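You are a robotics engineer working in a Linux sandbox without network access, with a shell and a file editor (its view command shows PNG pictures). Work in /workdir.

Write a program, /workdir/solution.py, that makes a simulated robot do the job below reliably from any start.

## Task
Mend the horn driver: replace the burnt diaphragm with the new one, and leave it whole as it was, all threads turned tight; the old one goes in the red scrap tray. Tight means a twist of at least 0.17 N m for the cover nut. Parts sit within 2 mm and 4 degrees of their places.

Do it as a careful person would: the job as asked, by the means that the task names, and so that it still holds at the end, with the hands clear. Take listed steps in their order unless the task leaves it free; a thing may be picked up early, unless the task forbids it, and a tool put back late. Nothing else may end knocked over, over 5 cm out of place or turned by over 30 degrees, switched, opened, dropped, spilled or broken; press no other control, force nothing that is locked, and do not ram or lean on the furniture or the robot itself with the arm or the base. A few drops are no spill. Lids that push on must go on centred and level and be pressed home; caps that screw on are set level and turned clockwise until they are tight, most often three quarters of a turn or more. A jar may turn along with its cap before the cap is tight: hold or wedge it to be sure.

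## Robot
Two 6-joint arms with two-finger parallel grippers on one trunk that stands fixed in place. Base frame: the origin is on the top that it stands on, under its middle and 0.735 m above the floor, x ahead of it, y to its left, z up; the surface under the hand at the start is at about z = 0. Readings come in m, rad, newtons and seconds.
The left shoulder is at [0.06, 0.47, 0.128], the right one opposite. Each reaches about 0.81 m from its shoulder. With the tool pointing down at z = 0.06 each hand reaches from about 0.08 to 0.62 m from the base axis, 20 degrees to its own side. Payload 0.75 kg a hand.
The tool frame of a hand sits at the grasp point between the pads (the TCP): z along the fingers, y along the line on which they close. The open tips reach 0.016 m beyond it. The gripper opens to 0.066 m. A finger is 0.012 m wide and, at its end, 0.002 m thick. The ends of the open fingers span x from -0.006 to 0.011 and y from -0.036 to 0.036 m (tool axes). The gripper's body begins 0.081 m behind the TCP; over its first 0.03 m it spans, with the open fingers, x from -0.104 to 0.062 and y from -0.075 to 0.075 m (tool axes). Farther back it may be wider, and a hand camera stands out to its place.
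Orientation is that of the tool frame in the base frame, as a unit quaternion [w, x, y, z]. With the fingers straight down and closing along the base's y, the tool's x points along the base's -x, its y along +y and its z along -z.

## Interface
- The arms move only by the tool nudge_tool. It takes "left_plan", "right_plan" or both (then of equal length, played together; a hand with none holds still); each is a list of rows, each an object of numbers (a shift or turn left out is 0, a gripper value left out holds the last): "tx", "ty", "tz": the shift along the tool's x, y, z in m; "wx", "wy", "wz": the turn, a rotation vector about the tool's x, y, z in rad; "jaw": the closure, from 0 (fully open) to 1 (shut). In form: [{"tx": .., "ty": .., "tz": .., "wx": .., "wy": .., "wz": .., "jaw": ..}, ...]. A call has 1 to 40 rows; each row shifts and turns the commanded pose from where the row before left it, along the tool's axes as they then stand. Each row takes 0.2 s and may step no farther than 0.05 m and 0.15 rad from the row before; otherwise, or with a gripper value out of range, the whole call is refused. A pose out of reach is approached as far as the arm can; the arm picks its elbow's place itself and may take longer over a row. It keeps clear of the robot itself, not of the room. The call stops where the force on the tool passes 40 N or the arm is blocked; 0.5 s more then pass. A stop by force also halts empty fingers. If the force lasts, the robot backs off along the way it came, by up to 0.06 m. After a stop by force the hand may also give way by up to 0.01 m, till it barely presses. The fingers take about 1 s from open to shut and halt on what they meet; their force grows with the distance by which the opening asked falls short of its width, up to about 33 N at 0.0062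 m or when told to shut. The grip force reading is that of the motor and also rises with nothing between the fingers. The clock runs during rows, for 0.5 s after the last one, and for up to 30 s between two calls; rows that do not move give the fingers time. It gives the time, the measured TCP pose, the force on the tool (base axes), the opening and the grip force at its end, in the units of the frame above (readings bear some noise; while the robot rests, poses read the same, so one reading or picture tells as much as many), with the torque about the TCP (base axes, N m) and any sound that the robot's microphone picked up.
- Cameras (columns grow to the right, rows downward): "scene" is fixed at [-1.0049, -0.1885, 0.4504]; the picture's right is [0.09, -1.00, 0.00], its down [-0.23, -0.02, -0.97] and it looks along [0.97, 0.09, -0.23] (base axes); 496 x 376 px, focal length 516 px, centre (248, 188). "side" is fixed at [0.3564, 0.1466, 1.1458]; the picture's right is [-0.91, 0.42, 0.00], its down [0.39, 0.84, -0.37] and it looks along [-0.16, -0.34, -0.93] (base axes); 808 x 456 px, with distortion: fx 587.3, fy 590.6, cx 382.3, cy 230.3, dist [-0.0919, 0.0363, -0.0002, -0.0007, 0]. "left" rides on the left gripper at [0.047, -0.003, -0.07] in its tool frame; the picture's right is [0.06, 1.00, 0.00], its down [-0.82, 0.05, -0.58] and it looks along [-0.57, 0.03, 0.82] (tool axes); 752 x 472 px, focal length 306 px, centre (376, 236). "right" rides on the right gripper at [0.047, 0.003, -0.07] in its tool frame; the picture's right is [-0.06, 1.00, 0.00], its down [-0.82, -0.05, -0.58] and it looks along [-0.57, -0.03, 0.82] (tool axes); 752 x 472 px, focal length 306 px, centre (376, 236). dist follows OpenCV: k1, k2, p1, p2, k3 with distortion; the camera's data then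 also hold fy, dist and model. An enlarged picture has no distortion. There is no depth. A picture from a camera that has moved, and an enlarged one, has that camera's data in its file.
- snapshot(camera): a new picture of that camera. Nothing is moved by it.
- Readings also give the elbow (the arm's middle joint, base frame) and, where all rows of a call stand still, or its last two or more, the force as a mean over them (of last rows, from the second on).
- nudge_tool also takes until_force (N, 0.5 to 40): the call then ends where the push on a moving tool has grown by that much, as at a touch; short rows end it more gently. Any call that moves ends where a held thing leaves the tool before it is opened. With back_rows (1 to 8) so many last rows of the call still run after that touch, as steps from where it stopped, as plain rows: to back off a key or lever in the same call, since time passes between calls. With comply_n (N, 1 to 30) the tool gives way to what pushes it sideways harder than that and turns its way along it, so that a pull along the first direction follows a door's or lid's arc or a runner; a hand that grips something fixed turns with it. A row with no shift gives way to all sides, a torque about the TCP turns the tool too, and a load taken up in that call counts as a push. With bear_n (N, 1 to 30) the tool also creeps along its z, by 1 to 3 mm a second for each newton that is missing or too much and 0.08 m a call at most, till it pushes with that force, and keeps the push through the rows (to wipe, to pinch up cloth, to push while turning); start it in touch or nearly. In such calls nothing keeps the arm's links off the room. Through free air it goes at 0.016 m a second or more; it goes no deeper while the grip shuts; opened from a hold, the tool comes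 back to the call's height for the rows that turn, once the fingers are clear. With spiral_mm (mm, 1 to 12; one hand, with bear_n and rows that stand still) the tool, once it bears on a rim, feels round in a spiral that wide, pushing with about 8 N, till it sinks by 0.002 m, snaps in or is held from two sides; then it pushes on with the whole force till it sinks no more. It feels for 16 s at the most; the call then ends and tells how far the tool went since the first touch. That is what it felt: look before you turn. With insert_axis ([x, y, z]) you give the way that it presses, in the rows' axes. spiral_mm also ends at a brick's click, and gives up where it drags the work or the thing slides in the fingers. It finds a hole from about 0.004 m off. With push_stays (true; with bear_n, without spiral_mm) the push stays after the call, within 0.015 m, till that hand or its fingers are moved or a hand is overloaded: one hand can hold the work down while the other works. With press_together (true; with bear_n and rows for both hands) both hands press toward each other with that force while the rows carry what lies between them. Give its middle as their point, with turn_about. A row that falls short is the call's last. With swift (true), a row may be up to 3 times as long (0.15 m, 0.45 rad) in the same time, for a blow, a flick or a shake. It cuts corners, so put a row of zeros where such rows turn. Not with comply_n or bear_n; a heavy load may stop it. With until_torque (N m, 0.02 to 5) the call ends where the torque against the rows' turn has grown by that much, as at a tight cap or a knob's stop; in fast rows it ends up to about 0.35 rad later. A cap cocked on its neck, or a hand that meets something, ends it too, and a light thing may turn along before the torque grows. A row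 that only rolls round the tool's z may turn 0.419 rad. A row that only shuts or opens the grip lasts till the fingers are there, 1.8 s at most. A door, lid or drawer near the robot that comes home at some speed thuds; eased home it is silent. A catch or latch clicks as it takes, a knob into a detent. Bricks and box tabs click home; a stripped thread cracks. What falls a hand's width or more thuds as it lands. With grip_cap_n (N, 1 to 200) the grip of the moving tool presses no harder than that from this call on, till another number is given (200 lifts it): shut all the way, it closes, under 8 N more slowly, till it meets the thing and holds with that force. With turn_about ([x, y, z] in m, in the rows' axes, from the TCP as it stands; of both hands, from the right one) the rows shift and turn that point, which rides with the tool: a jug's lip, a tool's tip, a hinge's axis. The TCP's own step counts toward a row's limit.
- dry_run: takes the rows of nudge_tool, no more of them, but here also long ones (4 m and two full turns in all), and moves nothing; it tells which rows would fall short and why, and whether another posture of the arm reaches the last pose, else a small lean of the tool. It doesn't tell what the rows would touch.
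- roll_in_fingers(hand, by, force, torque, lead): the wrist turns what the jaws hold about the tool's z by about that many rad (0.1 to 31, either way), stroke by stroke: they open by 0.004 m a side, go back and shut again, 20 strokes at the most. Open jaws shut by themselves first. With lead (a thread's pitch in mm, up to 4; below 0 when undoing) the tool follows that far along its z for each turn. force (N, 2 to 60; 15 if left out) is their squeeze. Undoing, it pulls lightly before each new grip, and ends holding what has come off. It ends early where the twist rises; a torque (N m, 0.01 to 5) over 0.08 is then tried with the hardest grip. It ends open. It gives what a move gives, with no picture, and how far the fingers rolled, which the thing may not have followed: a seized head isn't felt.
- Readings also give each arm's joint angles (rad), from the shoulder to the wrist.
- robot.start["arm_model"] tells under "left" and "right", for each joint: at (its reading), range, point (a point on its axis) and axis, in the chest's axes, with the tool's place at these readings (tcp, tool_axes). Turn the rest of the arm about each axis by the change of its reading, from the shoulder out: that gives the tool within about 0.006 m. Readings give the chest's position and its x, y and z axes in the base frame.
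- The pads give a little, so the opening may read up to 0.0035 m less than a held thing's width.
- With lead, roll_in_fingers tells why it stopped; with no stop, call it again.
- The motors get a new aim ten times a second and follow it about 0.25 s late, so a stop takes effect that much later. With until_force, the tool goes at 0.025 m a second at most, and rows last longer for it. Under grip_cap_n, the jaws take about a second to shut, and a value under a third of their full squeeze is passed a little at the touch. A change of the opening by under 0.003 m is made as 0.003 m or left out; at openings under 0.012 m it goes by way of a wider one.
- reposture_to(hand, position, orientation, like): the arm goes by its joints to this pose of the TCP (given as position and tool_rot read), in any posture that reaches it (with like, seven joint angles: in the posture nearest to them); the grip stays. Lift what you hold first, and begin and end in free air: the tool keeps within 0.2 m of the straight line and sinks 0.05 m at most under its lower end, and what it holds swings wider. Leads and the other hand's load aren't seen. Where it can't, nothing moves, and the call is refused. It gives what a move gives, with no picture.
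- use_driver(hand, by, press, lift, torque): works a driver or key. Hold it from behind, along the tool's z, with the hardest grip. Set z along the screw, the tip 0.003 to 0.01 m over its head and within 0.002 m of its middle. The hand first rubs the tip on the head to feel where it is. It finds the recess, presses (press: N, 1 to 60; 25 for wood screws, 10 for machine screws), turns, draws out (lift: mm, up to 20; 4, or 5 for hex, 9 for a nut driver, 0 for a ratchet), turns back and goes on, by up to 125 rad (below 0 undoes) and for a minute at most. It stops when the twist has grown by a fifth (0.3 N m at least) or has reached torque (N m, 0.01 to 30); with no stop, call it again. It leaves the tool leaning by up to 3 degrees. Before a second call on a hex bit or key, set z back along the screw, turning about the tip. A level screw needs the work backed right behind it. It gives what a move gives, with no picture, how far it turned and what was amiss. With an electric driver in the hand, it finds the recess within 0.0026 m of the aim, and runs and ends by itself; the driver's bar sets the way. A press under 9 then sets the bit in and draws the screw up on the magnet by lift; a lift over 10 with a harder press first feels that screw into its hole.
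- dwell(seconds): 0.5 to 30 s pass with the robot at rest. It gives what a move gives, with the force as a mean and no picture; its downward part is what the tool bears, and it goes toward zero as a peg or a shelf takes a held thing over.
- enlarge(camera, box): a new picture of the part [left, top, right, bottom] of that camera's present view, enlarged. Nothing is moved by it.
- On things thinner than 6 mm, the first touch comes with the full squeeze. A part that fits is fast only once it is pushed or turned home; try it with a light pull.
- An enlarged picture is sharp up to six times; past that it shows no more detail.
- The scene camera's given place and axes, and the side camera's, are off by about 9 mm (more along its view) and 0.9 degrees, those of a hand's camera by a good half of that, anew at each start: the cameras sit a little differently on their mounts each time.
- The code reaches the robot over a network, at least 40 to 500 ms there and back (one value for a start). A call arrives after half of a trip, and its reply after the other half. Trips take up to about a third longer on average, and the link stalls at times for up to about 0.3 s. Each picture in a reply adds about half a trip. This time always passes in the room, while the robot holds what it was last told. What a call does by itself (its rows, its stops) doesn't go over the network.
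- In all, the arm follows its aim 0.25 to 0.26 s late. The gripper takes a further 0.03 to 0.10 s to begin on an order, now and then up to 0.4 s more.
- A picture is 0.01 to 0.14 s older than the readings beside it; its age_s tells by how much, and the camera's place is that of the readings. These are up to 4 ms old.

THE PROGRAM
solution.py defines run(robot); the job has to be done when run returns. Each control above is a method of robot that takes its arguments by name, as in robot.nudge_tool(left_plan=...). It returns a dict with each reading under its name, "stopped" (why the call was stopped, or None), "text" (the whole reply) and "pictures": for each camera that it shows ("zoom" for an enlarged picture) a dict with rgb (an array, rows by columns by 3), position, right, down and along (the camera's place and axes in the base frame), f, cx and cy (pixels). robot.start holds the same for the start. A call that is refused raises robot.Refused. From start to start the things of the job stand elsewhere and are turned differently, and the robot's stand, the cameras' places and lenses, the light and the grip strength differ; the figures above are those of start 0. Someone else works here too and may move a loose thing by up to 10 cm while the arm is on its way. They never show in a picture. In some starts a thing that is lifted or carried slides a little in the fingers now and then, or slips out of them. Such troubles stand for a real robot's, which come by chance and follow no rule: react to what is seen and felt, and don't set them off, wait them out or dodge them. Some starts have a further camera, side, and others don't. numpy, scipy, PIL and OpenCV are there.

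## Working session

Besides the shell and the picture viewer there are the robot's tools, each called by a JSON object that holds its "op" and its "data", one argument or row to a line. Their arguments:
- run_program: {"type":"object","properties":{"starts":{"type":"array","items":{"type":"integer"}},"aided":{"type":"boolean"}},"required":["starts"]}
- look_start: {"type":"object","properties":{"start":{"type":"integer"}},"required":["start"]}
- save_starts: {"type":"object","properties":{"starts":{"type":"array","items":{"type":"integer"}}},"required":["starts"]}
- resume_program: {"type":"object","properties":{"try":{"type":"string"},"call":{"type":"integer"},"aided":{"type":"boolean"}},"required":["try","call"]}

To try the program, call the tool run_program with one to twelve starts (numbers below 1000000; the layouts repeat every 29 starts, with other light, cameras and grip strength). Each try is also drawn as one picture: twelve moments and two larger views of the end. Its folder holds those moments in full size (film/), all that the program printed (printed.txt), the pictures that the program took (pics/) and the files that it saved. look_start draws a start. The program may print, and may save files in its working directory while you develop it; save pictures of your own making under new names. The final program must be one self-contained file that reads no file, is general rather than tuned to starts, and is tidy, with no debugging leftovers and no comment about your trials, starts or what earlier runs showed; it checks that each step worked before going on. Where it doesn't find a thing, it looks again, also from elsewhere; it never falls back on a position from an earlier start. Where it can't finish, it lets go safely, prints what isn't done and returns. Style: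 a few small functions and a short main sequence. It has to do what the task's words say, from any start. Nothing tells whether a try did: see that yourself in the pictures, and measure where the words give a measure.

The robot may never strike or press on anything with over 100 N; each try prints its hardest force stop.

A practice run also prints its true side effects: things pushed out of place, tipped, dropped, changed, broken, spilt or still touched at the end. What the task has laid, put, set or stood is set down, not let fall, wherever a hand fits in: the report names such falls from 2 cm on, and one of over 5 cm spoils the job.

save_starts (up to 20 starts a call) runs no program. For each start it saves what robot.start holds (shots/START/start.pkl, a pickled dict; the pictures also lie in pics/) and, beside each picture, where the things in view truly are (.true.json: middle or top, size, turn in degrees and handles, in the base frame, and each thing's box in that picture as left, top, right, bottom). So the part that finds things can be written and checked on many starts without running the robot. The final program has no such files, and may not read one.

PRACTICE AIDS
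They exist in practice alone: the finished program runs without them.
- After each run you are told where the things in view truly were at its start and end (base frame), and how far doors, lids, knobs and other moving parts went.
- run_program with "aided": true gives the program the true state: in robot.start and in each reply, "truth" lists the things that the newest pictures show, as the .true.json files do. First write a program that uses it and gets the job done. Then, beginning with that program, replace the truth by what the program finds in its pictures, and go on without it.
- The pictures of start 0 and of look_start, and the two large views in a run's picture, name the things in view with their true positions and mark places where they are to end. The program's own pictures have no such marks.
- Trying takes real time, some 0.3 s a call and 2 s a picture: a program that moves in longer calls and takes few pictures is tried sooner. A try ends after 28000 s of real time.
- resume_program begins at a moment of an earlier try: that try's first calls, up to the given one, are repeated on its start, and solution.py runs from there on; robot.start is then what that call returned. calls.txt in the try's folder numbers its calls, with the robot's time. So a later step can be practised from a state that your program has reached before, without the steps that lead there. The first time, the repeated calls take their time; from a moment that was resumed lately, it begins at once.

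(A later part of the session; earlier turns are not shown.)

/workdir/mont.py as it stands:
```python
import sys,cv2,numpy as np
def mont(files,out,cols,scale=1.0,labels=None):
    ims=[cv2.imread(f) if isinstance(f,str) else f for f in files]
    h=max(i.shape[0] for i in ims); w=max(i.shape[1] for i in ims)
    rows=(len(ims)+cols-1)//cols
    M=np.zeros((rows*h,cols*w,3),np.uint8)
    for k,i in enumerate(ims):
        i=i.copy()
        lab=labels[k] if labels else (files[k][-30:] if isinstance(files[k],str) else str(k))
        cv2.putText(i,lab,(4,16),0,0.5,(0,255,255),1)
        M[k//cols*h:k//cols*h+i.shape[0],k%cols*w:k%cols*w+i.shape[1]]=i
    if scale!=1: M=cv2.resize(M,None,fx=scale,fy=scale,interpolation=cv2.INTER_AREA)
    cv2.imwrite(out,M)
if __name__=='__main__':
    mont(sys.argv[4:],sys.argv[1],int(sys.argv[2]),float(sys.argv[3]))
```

```bash
cd /workdir && cat mk.sh && ls src old/src1 && cat src/a_core.py
```

```text
#!/bin/bash
cd /workdir/src; cat a_core.py b_hand.py $(ls [c-y]_*.py 2>/dev/null) z_dev.py $1 > ../solution.py; python3 -c "import ast;ast.parse(open('../solution.py').read())"
old/src1:
a_core.py
b_hand.py
t1.py
t2.py
t3.py
t4.py
t5.py
t6.py
tlib.py
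z_dev.py

src:
a_core.py
b_hand.py
c_bench.py
t1.py
t2.py
t3.py
t4.py
t5.py
t6.py
tlib.py
z_dev.py
"""Mend a horn driver with the right hand: swap the burnt diaphragm for the new one.

The arm's readings are off by millimetres and degrees, so edge models of the fingers, the driver
and its parts are fitted to the hand camera's pictures, and the hand is steered by those fits.
Poses are 4 x 4 matrices in the base frame, lengths are in metres and angles in radians.
"""
from collections import namedtuple
from functools import cached_property, partial
from itertools import chain

import cv2
import numpy as np
from numpy.linalg import inv, norm
from scipy.ndimage import distance_transform_edt
from scipy.spatial.transform import Rotation

MM, DEG = 0.001, np.pi / 180


class Trouble(Exception):
    """A step did not work, and trying again did not help."""


class Slipped(Trouble):
    """The part is no longer between the fingers."""


# ---------------------------------------------------------------- geometry

def pose(place=(0, 0, 0), turn=(0, 0, 0)):
    result = np.eye(4)
    result[:3, :3], result[:3, 3] = Rotation.from_rotvec(turn).as_matrix(), place
    return result


def yawed(place, yaw):
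    return pose(place, (0, 0, yaw))


def hand_down(place, yaw):
    """The tool pointing straight down, its camera looking the way of yaw."""
    return yawed(place, yaw) @ pose(turn=(0, np.pi, 0))


def yaw_of(frame):
    return np.arctan2(-frame[0, 1], frame[1, 1])


def bearing(vector):
    return np.arctan2(vector[1], vector[0])


def wrap(angle):
    return (angle + np.pi) % (2 * np.pi) - np.pi


def moved(frame, step):
    """The frame shifted by step[:3] and turned about its origin by step[3:], in the outer axes."""
    result = pose(turn=step[3:]) @ frame
    result[:3, 3] = frame[:3, 3] + step[:3]
    return result


def raised(frame, height):
    return pose((0, 0, height)) @ frame


def step_between(start, end):
    return np.r_[end[:3, 3] - start[:3, 3], Rotation.from_matrix(end[:3, :3] @ start[:3, :3].T).as_rotvec()]


def offset(frame, place):
    """How far the frame lies beside the place and how far above it."""
    return norm((frame - place)[:2, 3]), (frame - place)[2, 3]


def tilt(frame):
    return np.arccos(min(frame[2, 2], 1))


def carried(frame, points):
    return np.asarray(points) @ frame[:3, :3].T + frame[:3, 3]


def spread(flat, up, lean, yaw):
    """Standard deviations of a pose: level and upright in mm, lean and yaw in degrees."""
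    return np.array([flat * MM, flat * MM, up * MM, lean * DEG, lean * DEG, yaw * DEG])


def grid(flat, up, pitch):
    """Shifts of up to flat to the sides and up to up in height, the latter twice as far apart."""
    sides, heights = [np.arange(-(size // step), size // step + 1) * step
                      for size, step in ((flat, pitch), (up, 2 * pitch))]
    return np.stack(np.meshgrid(sides, sides, heights), -1).reshape(-1, 3)


def turns(axis, reach, pitch):
    return np.outer(np.arange(-reach, reach + 1, pitch) * DEG, axis)


# ---------------------------------------------------------------- shapes, measured in mm

# edges: rows of a point and its tangent; solids: upright cylinders (x, y, radius, foot, top)
Shape = namedtuple("Shape", "edges solids")


def rim(radius, z, x=0, count=48):
    angles = (np.arange(count) + 0.5) * 2 * np.pi / count
    cos, sin = np.cos(angles), np.sin(angles)
    return np.c_[x + radius * cos, radius * sin, z + 0 * cos, -sin, cos, 0 * cos]


def line(start, end, count):
    start, way = np.array(start), np.subtract(end, start)
    shares = (np.arange(count)[:, None] + 0.5) / count
    return np.c_[start + shares * way, np.tile(way / norm(way), (count, 1))]


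def polygon(radius, z, count):
    corners = rim(radius, z, count=count)[:, :3]
    return np.vstack([line(start, end, 4) for start, end in zip(corners, np.roll(corners, 1, 0))])


def mirrored(*edges):
    """These edges with their mirror images in x and in y."""
    return np.vstack([edge * ((x, y, 1) * 2) for edge in edges for x in (1, -1) for y in (1, -1)])


def shape(edges, solids=()):
    return Shape(np.vstack(edges) * MM, np.reshape(solids, (-1, 5)) * MM)


def placed(model, frame):
    """The shape standing upright at this frame."""
    feet = carried(frame, model.solids[:, [0, 1, 3]])
    return Shape(np.c_[carried(frame, model.edges[:, :3]), model.edges[:, 3:] @ frame[:3, :3].T],
                 np.c_[feet[:, :2], model.solids[:, 2], feet[:, 2], model.solids[:, 4] + frame[2, 3]])


def joined(*models):
    return Shape(*map(np.vstack, zip(*models)))


def finger_shape(gap):
    y = gap / MM / 2 - 0.1
    edges = np.vstack([line((6.7, y, 16), (0.1, y, 16.1), 10),
                       line((-2.3, y + 0.2, 14.1), (-19.43, y + 4.99, -33), 24),
                       line((8.64, y + 2.11, 14.8), (13.17, y + 12.25, -8), 20)])
    return shape([edges, edges * ((1, -1, 1) * 2)])


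def finger_hull(gap, side):
    corners = [(8.4, 0, 16), (8.4, 1.6, 16), (-1.6, 0, 16), (-27, 7, -54), (-19, 50, -54), (20, 40, -43),
               (16.5, 20, -25)]
    return (np.array(corners) * MM + (0, gap / 2, 0)) * (1, side, 1)


def hand_underside(gap):
    """Points all over the lower face of the fingers, the camera and the gripper's body, in the tool frame."""
    steps = [((-2, 9), gap / MM / 2 + 2, 16), ((-10, 13), gap / MM / 2 + 12, -8), ((-17, 17), gap / MM / 2 + 20, -25),
             ((-22, 20), gap / MM / 2 + 40, -43), ((30, 66), 22, -62), ((-40, 40), 75, -81), ((-104, 62), 45, -81)]
    return np.array([(x, y, z) for ends, half, z in steps
                     for x in np.linspace(*ends, 2 + (ends[1] - ends[0]) // 20)
                     for y in (np.linspace(-half, half, 5) if z < -50 else (-half, half))]) * MM


BODY = shape([rim(56.04, 60, count=96), rim(60, 21.2, count=60), rim(2, 73.9, 44, 8), rim(2, 73.9, -44, 8),
              rim(4.8, 6.8, 80, 8), rim(4.8, 6.8, -80, 8),
              mirrored(line((67.7, 16, 4.8), (67.7, 58, 4.8), 10), line((0, 61.8, 4.8), (64, 61.8, 4.8), 13),
                       line((89.9, 0, 3.4), (89.9, 10, 3.4), 2), line((70, 12.1, 3.4), (88, 12.1, 3.4), 4))],
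             [(0, 0, 59.5, 22, 43), (0, 0, 55.8, 5, 60), (0, 0, 91, 0, 3.4)])
COVER = shape([rim(25.96, 26), rim(16.04, 26.4), rim(3.95, 6, 44, 12), rim(3.95, 6, -44, 12),
               mirrored(line((31, 10.9, 6), (53, 10.9, 6), 8), line((54, 0, 5.8), (54, 9, 5.8), 3))],
              [(0, 0, 29, 0, 23), (0, 0, 25.8, 0, 26)] + [(x, 0, 12, 0, 5.9) for x in (-45, -34, 34, 45)])
NUT = shape([rim(3.17, 13, count=16), polygon(12.55, 13, 12)], [(0, 0, 13, 0, 13)])
DIAPHRAGM = shape([rim(25, 15.1), rim(20, 15.75)], [(0, 0, 25, 7, 15.2), (0, 0, 12, 15, 21)])
TRAY = shape([mirrored(line((69, 0, 30), (69, 48, 30), 12), line((0, 59, 30), (58, 59, 30), 14))],
             [(x, y, 40, 0, 30) for x in (-38, 0, 38) for y in (-27, 27)])
STAND = shape([np.zeros((0, 6))], [(0, 0, 50, 0, 60), (0, 0, 33, 0, 110), (-25, 0, 30, 0, 170), (-60, 0, 40, 0, 400)])

# where the parts belong on the driver
DIAPHRAGM_SEAT, COVER_SEAT = pose((0, 0, 53 * MM)), pose((0, 0, 60 * MM))
NUT_SEATS = [yawed((0, 0, 0), yaw) @ pose((-44 * MM, 0, 66 * MM)) for yaw in (0, np.pi)]
DRIVER = joined(BODY, placed(COVER, COVER_SEAT), *[placed(NUT, seat) for seat in NUT_SEATS])


def is_red(red, green, blue):
    return red > 1.3 * np.maximum(green, blue)


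def is_blue(red, green, blue):
    return (blue > 1.4 * red) & (blue > 1.1 * green)


def is_brown(red, green, blue):
    return (red > 0.98 * green) & (red > blue)


def is_table(red, green, blue):
    return (green > 1.13 * red + 2) & (green > 0.95 * blue)


def is_metal(red, green, blue):
    return ~is_table(red, green, blue)


class Part:
    """A thing on the bench, painted in a colour along a ring (radius and height), and where it was last seen.

    The fingers take it across width, their ends at grip over its foot; it looks the same after a turn by period.
    """

    def __init__(self, name, model, colour, ring, period, width=0, grip=0):
        self.name, self.model, self.colour, self.paint = name, model, colour, rim(*ring, count=12)[:, :3] * MM
        self.period, self.width, self.grip, self.place = period, width * MM, grip * MM, None

    @property
    def yaws(self):
        return turns((0, 0, 1), self.period // 2, 3)


# ---------------------------------------------------------------- pictures

class View:
    """A picture, with the camera's pose and a mask of what the fingers and their load hide."""

    def __init__(self, picture):
        self.rgb, self.focal = picture["rgb"], picture["f"]
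        self.middle = np.array([picture["cx"], picture["cy"]]) - 0.5
        axes = np.c_[picture["right"], picture["down"], picture["along"]]
        self.camera = pose(picture["position"], Rotation.from_matrix(axes).as_rotvec())
        self.masked = np.zeros(self.rgb.shape[:2], np.uint8)

    @cached_property
    def slopes(self):
        smooth = cv2.GaussianBlur(self.rgb.astype(np.float32), (0, 0), 0.7)
        return cv2.Sobel(smooth, -1, 1, 0) / 8, cv2.Sobel(smooth, -1, 0, 1) / 8

    @cached_property
    def grain(self):
        """Cosine and sine of twice the direction across the edge at each pixel, fading where there is none."""
        x, y = self.slopes
        xx, xy, yy = [cv2.GaussianBlur((a * b).sum(2), (0, 0), 1.5) for a, b in ((x, x), (x, y), (y, y))]
        return np.dstack([xx - yy, 2 * xy]) / (xx + yy + 30)[..., None]

    def pixels(self, points):
        local = carried(inv(self.camera), points)
        return local[..., :2] / np.maximum(local[..., 2:], MM) * self.focal + self.middle

    def mask(self, points, margin=4):
        hull = cv2.convexHull(self.pixels(points).clip(-20000, 20000).round().astype(np.int32))
        cv2.fillPoly(self.masked, [hull], 1)
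        cv2.polylines(self.masked, [hull], True, 1, 2 * margin)

    def sample(self, image, pixels):
        """Which of the pixels show the bench, and the image's values there."""
        inside = ((pixels > 4) & (pixels < np.array(self.masked.shape[::-1]) - 5)).all(-1)
        columns, rows = np.moveaxis(np.where(inside[..., None], pixels, 0).round().astype(int), -1, 0)
        return inside & (self.masked[rows, columns] == 0), image[rows, columns]

    def coloured(self, colour, points):
        """Which of the points are shown, and which are shown in this colour."""
        shown, rgb = self.sample(cv2.blur(self.rgb, (3, 3)), self.pixels(points))
        return shown, shown & colour(*np.moveaxis(rgb.astype(float), -1, 0))

    def unhidden(self, model, frame):
        """The model's edges that its own solids do not hide."""
        points = model.edges[:, :3]
        seen, rays = np.ones(len(points), bool), carried(inv(frame), self.camera[:3, 3]) - points
        for x, y, radius, foot, top in model.solids:
            offsets = points[:, :2] - (x, y)
            nearest = -(offsets * rays[:, :2]).sum(1) / (rays[:, :2] ** 2).sum(1)
            share = nearest.clip(*[((z - points[:, 2]) / rays[:, 2]).clip(0, 1) for z in (foot, top)])
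            seen &= (points[:, 2] > top - 0.2 * MM) | (norm(offsets + share[:, None] * rays[:, :2], axis=1) > radius)
        return model.edges[seen]

    def project(self, edges, frame, shifts=0):
        """The edges' pixels and their normals in the picture."""
        pixels = self.pixels(carried(frame, edges[:, :3]) + shifts)
        along = self.pixels(carried(frame, edges[:, :3] + 0.1 * edges[:, 3:]) + shifts) - pixels
        return pixels, along[..., ::-1] * (1, -1) / (norm(along, axis=-1, keepdims=True) + 1e-12)

    def outline(self, model, frame):
        """The model's edge points that can be seen, with their pixels and normals."""
        edges = self.unhidden(model, frame)
        pixels, normals = self.project(edges, frame)
        shown, _ = self.sample(self.masked, pixels)
        return edges[shown, :3], pixels[shown], normals[shown]

    def edges_near(self, pixels, normals, reach):
        """How far along each normal the likeliest edge lies, and a weight from its contrast."""
        offsets = np.arange(-2 * reach - 1, 2 * reach + 1.01, 0.5)
        tangents = normals[:, ::-1] * (1, -1)
        tracks = [(pixels + k * tangents)[:, None] + offsets[:, None] * normals[:, None] for k in (-1, 0, 1)]
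        x, y = [sum(cv2.remap(slope, track.astype(np.float32), None, cv2.INTER_CUBIC) for track in tracks) / 3
                for slope in self.slopes]
        across, along = [norm(x * way[:, None, :1] + y * way[:, None, 1:], axis=2) for way in (normals, tangents)]
        before, here, after = across[:, :-2], across[:, 1:-1], across[:, 2:]
        peaks = (here > before) & (here >= after) & (here > 2 * along[:, 1:-1]) & (here > 2.5)
        merit = peaks * np.sqrt(here) * np.exp(-0.5 * (offsets[1:-1] / reach) ** 2)
        best = np.arange(len(pixels)), merit.argmax(1)
        bend = np.minimum(before[best] - 2 * here[best] + after[best], -1e-6)
        distances = offsets[1:-1][best[1]] + peaks[best] * 0.25 * (before[best] - after[best]) / bend
        return distances, peaks[best] * np.minimum(here[best] / 15, 1)

    def search(self, model, frame, shifts, rotations=((0, 0, 0),)):
        """The pose, among these shifts and turns of the frame, whose outline lies best along edges."""
        best, best_score = frame, -np.inf
        for rotation in rotations:
            turned = moved(frame, np.r_[0, 0, 0, rotation])
            edges = self.unhidden(model, turned)
            for batch in np.array_split(shifts, len(shifts) // 2000 + 1):
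                pixels, normals = self.project(edges, turned, batch[:, None])
                shown, grain = self.sample(self.grain, pixels)
                x, y = np.moveaxis(normals, -1, 0)
                scores = (shown * (grain[..., 0] * (x * x - y * y) + grain[..., 1] * 2 * x * y)).sum(1)
                if scores.max() > best_score:
                    best, best_score = moved(turned, np.r_[batch[scores.argmax()], 0, 0, 0]), scores.max()
        return best

    def locate(self, model, guess, flat, up, sigma, rotations=((0, 0, 0),)):
        """Search within so many mm of the guess and fit the model there."""
        pitch = 2.5 * norm((guess - self.camera)[:3, 3]) / self.focal
        start = self.search(model, guess, grid(flat * MM, up * MM, pitch))
        start = self.search(model, start, grid(pitch, 0, pitch), rotations)
        return fit([self], model, start, guess, sigma)


def fit(views, model, frame, prior, sigma, reaches=(4, 3, 2, 2, 1.5, 1)):
    """Draw the model onto the views' edges; give its pose and the share of its outline that matches."""
    for reach in reaches:
        matches = []
        for view in views:
            points, pixels, normals = view.outline(model, frame)
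            if len(points) < 24:
                return frame, 0.0
            distances, weights = view.edges_near(pixels, normals, reach)
            matches.append((view, points, pixels + distances[:, None] * normals, normals, weights))
        weights = np.concatenate([match[-1] for match in matches])

        def misses(trial):
            return np.concatenate([((view.pixels(carried(trial, points)) - found) * normals).sum(1)
                                   for view, points, found, normals, _ in matches])

        for _ in range(3):
            miss = misses(frame)
            slope = np.array([misses(moved(frame, 1e-6 * way)) - miss for way in np.eye(6)]) / 1e-6
            weighted = slope * weights / (1 + (2 * miss / reach) ** 2)
            pull = weighted @ miss + step_between(prior, frame) / sigma ** 2
            frame = moved(frame, -np.linalg.solve(weighted @ slope.T + np.diag(sigma ** -2.0), pull))
    return frame, np.mean((abs(miss) < 0.8) & (weights > 0))
```

```bash
cd /workdir && cat src/b_hand.py && cat src/c_bench.py
```

```text
# ---------------------------------------------------------------- the arm

OPEN = 66 * MM
TIP = 16 * MM                                             # from the TCP to the fingers' ends
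AXES = ("tx", "ty", "tz", "wx", "wy", "wz")
JOINTS = [0, 1, 3, 4, 5, 6]
FRICTION = np.array([3, 12, 10, 4, 6, 4]) * 0.001         # how far each joint trails its aim


class Hand:
    """The right arm and its camera. Poses are true ones, as far as the last sight of the driver tells."""

    def __init__(self, robot):
        self.robot, self.reply = robot, robot.start
        self.error, self.lag = np.zeros(6), np.zeros(6)
        self.mount = inv(self.reading) @ View(robot.start["pictures"]["right"]).camera
        self.shoulder = np.array(robot.start["arm_model"]["right"]["point"][0][:2])

    @property
    def reading(self):
        w, x, y, z = self.reply["right_tool_rot"]
        return pose(self.reply["right_position"], Rotation.from_quat([x, y, z, w]).as_rotvec())

    @property
    def pose(self):
        return moved(self.reading, self.error)

    @property
    def gap(self):
        return self.reply["right_finger_gap"]

    @property
    def twist(self):
        """The torque that holds the hand back from turning clockwise."""
        return self.reply["right_ft_torque"][2]

    def wrist(self, tool):
        """The angle of the last joint with the tool pointing down at this pose."""
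        return wrap(bearing(tool[:2, 3] - self.shoulder) - yaw_of(tool))

    def jacobian(self):
        model, links, axes, points = self.robot.start["arm_model"]["right"], np.eye(4), [], []
        for joint in JOINTS:
            axis, point = np.array(model["axis"][joint]), np.array(model["point"][joint])
            axes.append(links[:3, :3] @ axis)
            points.append(carried(links, point))
            angle = self.reply["right_joint angles"][joint] - model["at"][joint]
            links = links @ pose(point, axis * angle) @ pose(-point)
        return np.c_[np.cross(axes, carried(links, model["tcp"]) - np.array(points)), axes].T

    def play(self, rows, touching=False, **options):
        """Play rows of the tool's steps and keep count of the joints' lag; give the reason of a stop."""
        aim = self.reading
        for row in rows:
            step = [row.get(name, 0) for name in AXES]
            aim = aim @ pose(step[:3], step[3:])
        plan = [{name: float(value) for name, value in row.items()} for row in rows]
        self.reply = self.robot.nudge_tool(right_plan=plan, **options)
        self.lag = self.lag + np.linalg.solve(self.jacobian(), step_between(self.reading, aim))
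        if not touching:
            self.lag = self.lag.clip(-FRICTION, FRICTION)
        if self.reply["stopped"]:
            self.lag = np.zeros(6)
        return self.reply["stopped"]

    def shift(self, step, pace=25 * MM, **options):
        """Take up the joints' slack, then shift and turn the aim by this step in the base's axes."""
        jacobian = self.jacobian()
        slack = jacobian @ (0.8 * FRICTION * np.tanh(np.linalg.solve(jacobian, step) / 0.0015) - self.lag)
        count = int(np.clip(np.ceil(max(norm(step[:3]) / pace, norm(step[3:]) / 0.14)), 1, 39))
        rows, frame = [], self.reading
        for part in [slack / max(1, norm(slack[:3]) / 0.04, norm(slack[3:]) / 0.1)] + [step / count] * count:
            rows.append(dict(zip(AXES, np.r_[part[:3] @ frame[:3, :3], part[3:] @ frame[:3, :3]])))
            frame = moved(frame, part)
        return self.play(rows, **options)

    def toward(self, goal, **options):
        return self.shift(step_between(self.pose, goal), **options)

    def near(self, goal, flat, up):
        miss = step_between(self.pose, goal)
        return norm(miss[:2]) < flat and abs(miss[2]) < up and norm(miss[3:]) < 1.5 * DEG

    def go(self, goal, flat=3 * MM, up=3 * MM, tries=3, **options):
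        """Move through free air until the hand is this near to the goal or the tries are spent."""
        for _ in range(tries):
            if not self.near(goal, flat, up):
                self.check(self.toward(goal, **options))

    def check(self, stopped):
        if stopped:
            raise Slipped("the part slipped out") if self.gap < 10 * MM else Trouble("the hand met something")

    def rise(self, height, **options):
        self.check(self.toward(raised(self.pose, height), **options))

    def travel(self, goal, height):
        """Rise to this height, cross to above the goal, turning the way that the wrist allows, and sink to it."""
        above = raised(goal, max(height - goal[2, 3], 0))
        if not self.near(goal, 20 * MM, 1):
            if self.pose[2, 3] < height - 5 * MM:
                self.rise(height - self.pose[2, 3])
            swing = wrap(bearing(goal[:2, 3] - self.shoulder) - bearing(self.pose[:2, 3] - self.shoulder))
            turn = wrap(yaw_of(goal) - yaw_of(self.pose) - swing)
            wrist = self.reply["right_joint angles"][6] - turn
            self.check(self.shift(np.r_[(above - self.pose)[:3, 3], 0, 0, swing + turn + wrist - wrap(wrist)]))
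            self.go(above, 6 * MM, 10 * MM)
        self.go(goal, pace=15 * MM)

    def jaws(self, gap):
        self.play([{"jaw": 1 - min(gap / OPEN, 1)}], touching=True)

    def look(self, box=None):
        """A picture from the hand, or an enlarged part of it."""
        if box:
            view = View(self.robot.enlarge(camera="right", box=box)["pictures"]["zoom"])
        else:
            view = View(self.robot.snapshot(camera="right")["pictures"]["right"])
        view.camera = self.pose @ self.mount
        for side in (1, -1):
            view.mask(carried(self.pose, finger_hull(self.gap, side)))
        return view

    def calibrate(self):
        """Find how the camera truly sits on the hand, from the open fingers in its pictures."""
        fingers, given, whole = finger_shape(OPEN), inv(self.mount), self.look()
        corners = whole.pixels(carried(self.pose, [(15 * MM, -50 * MM, TIP), (-20 * MM, 50 * MM, 0)]))
        views = [whole, self.look([int(side) for side in corners.ravel()])]
        for view in views:
            view.camera, view.masked[:] = np.eye(4), 0
        sigma = spread(4, 8, 0.7, 0.7)
        tool, _ = fit([whole], fingers, whole.search(fingers, given, grid(10 * MM, 18 * MM, 0.6 * MM)), given, sigma)
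        tool, match = fit(views, fingers, tool, given, sigma, (3, 2, 1.5, 1))
        if match > 0.7:
            self.mount = inv(tool)
        return match > 0.7

    def correct(self, view, seen, true):
        """A fixed thing was just seen at one pose and is known to be at another: mend the hand's pose by it."""
        self.error = step_between(self.reading, true @ inv(seen) @ self.pose)
        view.camera = self.pose @ self.mount


# ---------------------------------------------------------------- what is where

CARRY, HIGH = 125 * MM, 310 * MM                          # heights that clear the driver, and the leaflet too
LOOKOUTS = [(0.13, -0.2), (0.15, -0.36), (0.28, -0.2), (0.3, -0.4), (0.22, -0.02), (0, -0.25)]
CELL = 5 * MM
CELLS = grid(0.6, 0, CELL).reshape(-1, round(len(grid(0.6, 0, CELL)) ** 0.5), 3)


def cells_of(points):
    columns, rows = np.moveaxis(((points - CELLS[0, 0]) / CELL).round().astype(int)[..., :2], -1, 0)
    return rows.clip(0, len(CELLS) - 1), columns.clip(0, len(CELLS) - 1)


def relief(solids):
    """The height of these solids over each cell of the table."""
    heights = np.zeros(CELLS.shape[:2])
    for x, y, radius, _, top in solids:
        heights = np.maximum(heights, top * (norm(CELLS[..., :2] - (x, y), axis=2) < radius))
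    return heights


class Bench:
    """The driver, its parts and the room around them, as the hand's camera has seen them."""

    def __init__(self, hand):
        self.hand, self.held, self.grasp = hand, None, None
        self.driver = Part("driver", DRIVER, is_red, (10, 86), 180)
        self.tray = Part("scrap tray", TRAY, is_red, (42, 10), 180)
        self.cover = Part("cover", COVER, is_red, (11, 26), 180, 58, 10)
        self.old = Part("burnt diaphragm", DIAPHRAGM, is_brown, (22.5, 15), 0, 50, 9)
        self.new = Part("new diaphragm", DIAPHRAGM, is_blue, (22.5, 15), 0, 50, 9)
        self.nuts = [Part(f"{which} nut", NUT, is_metal, (8, 13), 30, 24.2, 3) for which in ("first", "second")]
        self.parts = [self.tray, self.cover, self.old, self.new, *self.nuts]
        self.clutter = np.zeros(CELLS.shape[:2])

    def seat(self, frame):
        return self.driver.place @ frame

    def over_driver(self, frame):
        return offset(frame, self.driver.place)[0] < 60 * MM

    def solids(self, without=None):
        """The solids of the driver's body and of the parts that lie about."""
        parts = [part for part in self.parts if part.place is not None and part not in (without, self.held)]
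        return joined(placed(BODY, self.driver.place), *[placed(part.model, part.place) for part in parts]).solids

    def look(self):
        """A picture, by which the grasp on a held part and, over the driver, the hand's pose are mended."""
        view = self.hand.look()
        if self.held:
            self.check_grasp(view)
        if self.over_driver(self.hand.pose) and not self.sight_driver(view):
            raise Trouble("the driver is not to be seen under the hand")
        return view

    def check_grasp(self, view):
        part, guess = self.held, self.hand.pose @ self.grasp
        if self.hand.gap < part.width / 2:
            raise Slipped(f"the {part.name} slipped out")
        seen, match = view.locate(part.model, guess, 4, 4, spread(5, 5, 3, 10), part.yaws[norm(part.yaws, axis=1) < 0.3])
        for lean in turns(self.hand.pose[:3, 1], 24, 8) if match < 0.75 else ():
            trial = view.locate(part.model, moved(guess, np.r_[0, 0, 0, lean]), 12, 10, spread(10, 10, 6, 10))
            seen, match = max((seen, match), trial, key=lambda result: result[1])
        if match < 0.5:
            raise Slipped(f"the {part.name} is not to be seen in the fingers")
        self.grasp = inv(self.hand.pose) @ seen
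        for x, _, radius, foot, top in part.model.solids:
            view.mask(carried(seen, np.vstack([rim(radius, z, x, 16)[:, :3] for z in (foot, top)])), 5)

    def sight_driver(self, view):
        """Mend the hand's pose by the driver's body, which is bolted down; tell whether it was seen."""
        place = self.driver.place
        body = Shape(BODY.edges, placed(Shape(BODY.edges, self.solids()), inv(place)).solids)
        seen, match = view.locate(body, place, 4, 2, spread(3, 3, 0.7, 0.7))
        if match < 0.85:
            wide = view.locate(body, place, 24, 10, spread(15, 10, 3, 3), turns((0, 0, 1), 6, 2))
            seen, match = max((seen, match), wide, key=lambda result: result[1])
        if match > 0.55:
            self.hand.correct(view, seen, place)
        return match > 0.55

    def sees(self, part, view, reach):
        """Tell whether the part is within so many mm of its place, and note where it is."""
        seen, match = view.locate(part.model, part.place, reach, min(reach, 6), spread(reach, 5, 2, 50), part.yaws)
        shown, painted = view.coloured(part.colour, carried(seen, part.paint))
        found = match > 0.6 and painted.sum() >= 0.6 * shown.sum()
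        if found:
            part.place = seen
        return found

    def spot(self, part, view, level=0):
        """The part's pose, if it stands at this height anywhere in the picture; else None."""
        places = grid(0.35, 0, 2.5 * MM) + (*self.hand.pose[:2, 3], level)
        places = places[view.coloured(part.colour, places[:, None] + part.paint)[1].mean(1) > 0.6]
        for _ in range(3):
            if len(places) == 0:
                break
            middle = np.median(places, 0)
            guess = view.search(part.model, pose(middle), places - middle, part.yaws[::2 if part.period > 30 else 99])
            seen, match = view.locate(part.model, guess, 6, 20, spread(20, 20, 4, 10), turns((0, 0, 1), 6, 2))
            whole = len(view.outline(part.model, seen)[0]) > 0.6 * len(view.unhidden(part.model, seen))
            if match > 0.65 and whole and abs(seen[2, 3] - level) < 25 * MM and tilt(seen) < 9 * DEG:
                return seen
            places = places[norm(places - guess[:3, 3], axis=1) > 30 * MM]
        return None

    def viewpoints(self, middle, height):
        """Pictures of the bench around this point, looking each way from near and from afar."""
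        first = yaw_of(self.hand.pose)
        for back in (70 * MM, -60 * MM, 170 * MM):
            for yaw in first + np.array([0, 0.5, 1, -0.5]) * np.pi:
                goal = hand_down(carried(yawed((*middle[:2], height), yaw), (-back, 0, 0)), yaw)
                if self.reachable(goal):
                    low = self.crowding(self.ground(), goal, OPEN) == 0
                    self.hand.travel(goal if low else raised(goal, HIGH - height), min(height, self.hand.pose[2, 3]))
                    view = self.look()
                    self.sight_driver(view)
                    yield view

    def sightings(self, part, views=()):
        """Look for a part on the table, here and then from elsewhere; note each place where it seems to be."""
        middle = (self.driver if part.place is None else part).place[:3, 3]
        for view in chain(views, self.viewpoints(middle, 0.2)):
            seen = self.spot(part, view)
            if seen is not None:
                part.place = yawed((*seen[:2, 3], 0), yaw_of(seen))
                yield view
        raise Trouble(f"the {part.name} is not to be found")

    def find_driver(self):
        """Place the driver by two sights of it from apart, since positions read truer than angles."""
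        calibrated, sights = False, []
        self.hand.jaws(OPEN)
        for lookout in LOOKOUTS:
            self.hand.travel(hand_down((*lookout, HIGH), 0), HIGH)
            calibrated = calibrated or self.hand.calibrate()
            seen = self.spot(self.driver, self.hand.look()) if calibrated else None
            if seen is not None:
                sights.append((self.hand.pose[:3, 3], (inv(seen) @ self.hand.pose)[:3, 3], yaw_of(seen)))
            if len(sights) == 2:
                (first, first_local, first_yaw), (second, second_local, second_yaw) = sights
                second_local = second_local * np.sign(np.cos(second_yaw - first_yaw))
                yaw = bearing(second - first) - bearing(second_local - first_local)
                middle = first - carried(yawed((0, 0, 0), yaw), first_local)
                self.driver.place = yawed((*middle[:2], 0), yaw if np.cos(yaw) > 0 else yaw + np.pi)
                self.hand.correct(self.hand.look(), seen, yawed(self.driver.place[:3, 3], yaw + wrap(
                    2 * (second_yaw - yaw)) / -2 + second_yaw - yaw))
                return
        raise Trouble("the driver is not to be found")

    def survey(self):
        """Find the driver, the new diaphragm and the tray, and map whatever else stands on the table."""
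        self.find_driver()
        for part, seat in zip((self.old, self.cover, *self.nuts), (DIAPHRAGM_SEAT, COVER_SEAT, *NUT_SEATS)):
            part.place = self.seat(seat)
        views = [view for _, view in zip(range(4), self.viewpoints(self.driver.place[:3, 3], HIGH))]
        self.map_clutter(views)
        for part in (self.new, self.tray):
            next(self.sightings(part, views))
        self.map_clutter(views)

    def map_clutter(self, views):
        """Take what is neither bare table nor a known thing for something tall with steep sides."""
        shown, bare = np.any([view.coloured(is_table, CELLS) for view in views], 0)
        known = relief(np.vstack([self.solids(), STAND.solids])) > 0
        free = bare | (distance_transform_edt(~known) * CELL < 20 * MM)
        taken = cv2.morphologyEx((shown & ~free).astype(np.uint8), cv2.MORPH_OPEN, np.ones((3, 3))) > 0
        taken = distance_transform_edt(~taken) < distance_transform_edt(~free)
        self.clutter = np.minimum(distance_transform_edt(taken) * CELL * 3, HIGH - 40 * MM)

    def ground(self, without=None):
        return np.maximum(self.clutter, relief(np.vstack([self.solids(without), STAND.solids])))

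    def crowding(self, ground, tool, gap):
        """How deep the hand at this pose would dip into things, the more so the nearer to them it is."""
        points = carried(tool, hand_underside(gap))
        ring = rim(1, 0, count=8)[:, :3]
        return sum(weight * (ground[cells_of(points[:, None] + margin * ring)] - points[:, 2:]).clip(0).mean()
                   for margin, weight in ((3 * MM, 30), (10 * MM, 5), (20 * MM, 1)))

    def reachable(self, tool):
        return 0.17 < norm(tool[:2, 3] - self.hand.shoulder) < 0.52 and abs(self.hand.wrist(tool)) < 2.8 \
            and norm(tool[:2, 3]) > 60 * MM

    def roomiest(self, place, yaws, gap, liked, without):
        """Of these yaws of the hand at this place, the one with most room, and else the nearest to the liked one."""
        ground = self.ground(without)

        def cost(yaw):
            tool = hand_down(place, yaw)
            return (abs(self.hand.wrist(tool)) > 2.8) + self.crowding(ground, tool, gap) + 1e-5 * abs(wrap(yaw - liked))
        return min(yaws, key=cost)

    def free_spot(self, part, yaw):
        """The nearest place on the table with room for the part and for the hand that sets it down."""
        ground = self.ground()
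        room = distance_transform_edt(ground == 0) * CELL - max(abs(part.model.solids[:, 0]) + part.model.solids[:, 2])
        costs = norm(CELLS[..., :2] - self.hand.pose[:2, 3], axis=2) + 6 * (35 * MM - room).clip(0)
        spots = CELLS.reshape(-1, 3)[costs.ravel().argsort()[:600:3]]

        def cost(spot):
            tool = hand_down(spot + (0, 0, part.grip + TIP), yaw)
            return costs[cells_of(spot)] + 100 * self.crowding(ground, tool, part.width + 12 * MM) \
                + (not self.reachable(tool))
        return min(spots, key=cost)
```

```bash
cd /workdir && cat src/z_dev.py && cat off.py && ls && ls runs
```

```text
# ---- development only
import pickle, time
np.set_printoptions(precision=2, suppress=True, linewidth=170)
RESUME = None
class Spy:
    def __init__(s, robot):
        s.robot, s.start, s.Refused, s.log, s.base, s.views = robot, robot.start, robot.Refused, [('start', {}, robot.start)], 0, []
    def __getattr__(s, name):
        def call(**kw):
            r = getattr(s.robot, name)(**kw); s.log.append((name, kw, r)); return r
        return call
    @property
    def n(s): return s.base + len(s.log) - 1
    def save(s):
        pickle.dump([(a, b, {k: v for k, v in r.items() if k != 'pictures'}) for a, b, r in s.log], open('log.pkl', 'wb'))
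        out = []
        for v in s.views:
            d = {k: x for k, x in v.__dict__.items() if k not in ('slopes', 'rgb', 'masked')}
            d['png'] = cv2.imencode('.png', v.rgb)[1]; d['mask'] = cv2.imencode('.png', v.masked)[1]; out.append(d)
        pickle.dump(out, open('views.pkl', 'wb'))
_look = Hand.look
def _spy_look(self, *a, **k):
    v = _look(self, *a, **k); r = self.robot
    v.k, v.truth, v.gap, v.mount, v.camera0 = r.n, r.log[-1][2].get('truth'), self.gap, self.mount, v.camera; r.views.append(v); return v
Hand.look = _spy_look
def fmt(step): return f"{step[:3]*1e3} mm {step[3:]/DEG} deg"
def state(hand, tag='', ref=None):
    r = hand.reply
    print(hand.robot.n, tag, 't', r['time_s'], fmt(step_between(ref, hand.pose)) if ref is not None else hand.pose[:3,3]*1e3, 'F', r['right_ft_force'], 'T', r['right_ft_torque'], 'gap', r['right_finger_gap'], r['right_finger_force'], 'w', hand.wrist, r['stopped'] or '', extra(r))
def extra(r): return [l for l in r['text'].split('\n') if not l.startswith(('left', 'right', 'chest', 'time_s'))] or ''
def truth(robot, name):
    for n, kw, r in robot.log[::-1]:
        if r.get('truth'): return [(t.get('centre'), t['yaw'], t.get('tilt'), t.get('foot_top_z')) for t in r['truth'] if t['name'] == name]
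def keep(hand, tag, **kw):
    print('CHECKPOINT', tag, hand.robot.n)
    pickle.dump(dict(hand={k: v for k, v in hand.__dict__.items() if k != 'robot'}, start=hand.robot.start, n=hand.robot.n, **kw), open(f'ck_{tag}.pkl', 'wb'))
def restore(robot, run, tag):
    s = pickle.load(open(f'/workdir/runs/{run}/ck_{tag}.pkl', 'rb'))
    robot.start, robot.base = s['start'], s['n']
    hand = Hand(robot); hand.__dict__.update(s['hand']); return hand, s
def run(robot):
    spy = Spy(robot)
    try: main(spy)
    finally: spy.save()
import sys,pickle,glob
src=''.join(open(f).read() for f in ['src/a_core.py','src/b_hand.py']+sorted(glob.glob('src/[c-y]_*.py'))+['src/z_dev.py'])
exec(src)
from mont import mont
def views(run):
    out={}
    for d in pickle.load(open(f'runs/{run}/views.pkl','rb')):
        v=View.__new__(View); v.__dict__.update(d); v.rgb=cv2.imdecode(d['png'],1); v.masked=cv2.imdecode(d['mask'],0); out[v.k]=v
    return out
def log(run): return pickle.load(open(f'runs/{run}/log.pkl','rb'))
def ck(run,tag): return pickle.load(open(f'runs/{run}/ck_{tag}.pkl','rb'))
def draw(v,items=(),gamma=1,scale=1):
    im=(255*(v.rgb[...,::-1]/255.)**gamma).astype(np.uint8)
    if scale!=1: im=cv2.resize(im,None,fx=scale,fy=scale,interpolation=cv2.INTER_CUBIC)
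    for k,it in enumerate(items):
        u=v.outline(*it)[1] if isinstance(it,tuple) else v.pixels(it)
        for a in np.round((u+.5)*scale-.5).astype(int): cv2.circle(im,tuple(map(int,a)),1,[(0,255,0),(0,0,255),(255,255,0),(255,0,255),(0,255,255)][k%5],-1)
    cv2.putText(im,str(v.k),(5,20),0,.7,(0,255,255),2)
    return im
def sheet(ims,cols=2,scale=1,name='v/a.png'):
    ims=[cv2.resize(i,None,fx=scale,fy=scale,interpolation=cv2.INTER_AREA) for i in ims]
    h=max(i.shape[0] for i in ims); w=max(i.shape[1] for i in ims); o=np.zeros((h*-(-len(ims)//cols),w*cols,3),np.uint8)
    for k,i in enumerate(ims): o[k//cols*h:k//cols*h+i.shape[0],k%cols*w:k%cols*w+i.shape[1]]=i
    cv2.imwrite(name,o)
from scipy.optimize import least_squares
def measure(vs, make, p0, frames, reaches=(5,3,2,1.5,1), solids=()):
    "fit shape parameters p (mm): make(p)->edge rows; frames: one per view"
    p=np.array(p0,float)
    for reach in reaches:
        M=[]
        for v,f in zip(vs,frames):
            E=np.vstack(make(p))*MM; m=Shape(E,np.reshape(solids,(-1,5))*MM)
            pts,px,n=v.outline(m,f)
            if len(pts)<2: continue
            idx=[int(np.argmin(norm(E[:,:3]-q,axis=1))) for q in pts]
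            d,w=v.edges_near(px,n,reach); M.append((v,f,idx,px+d[:,None]*n,n,w))
        def res(q):
            E=np.vstack(make(q))[:,:3]*MM
            return np.r_[np.concatenate([((v.pixels(carried(f,E[idx]))-t)*n).sum(1)*np.sqrt(w) for v,f,idx,t,n,w in M]),0.02*(q-p0)]
        r=least_squares(res,p,loss='cauchy',f_scale=reach/3); p=r.x
    e=r.fun[:-len(p)]; return p.round(2), round(float(np.mean(abs(e[e!=0])<0.7)),2), round(float(np.mean(e!=0)),2)
V.pkl
V2.pkl
ba.py
body.py
devlib.py
drv.pkl
drv0.py
fing.pkl
fing0.py
fing1.py
fit0.py
lag.py
mk.sh
mont.py
off.py
old
pics
runs
shots
solution.py
src
start0
v
003_start5
004_start5
005_start1
005_start10
005_start3
005_start6
006_start1
006_start2
006_start3
006_start4
007_start5
008_start5
009_start5
010_start5
011_start5
012_start5
013_start1
013_start2
013_start3
```

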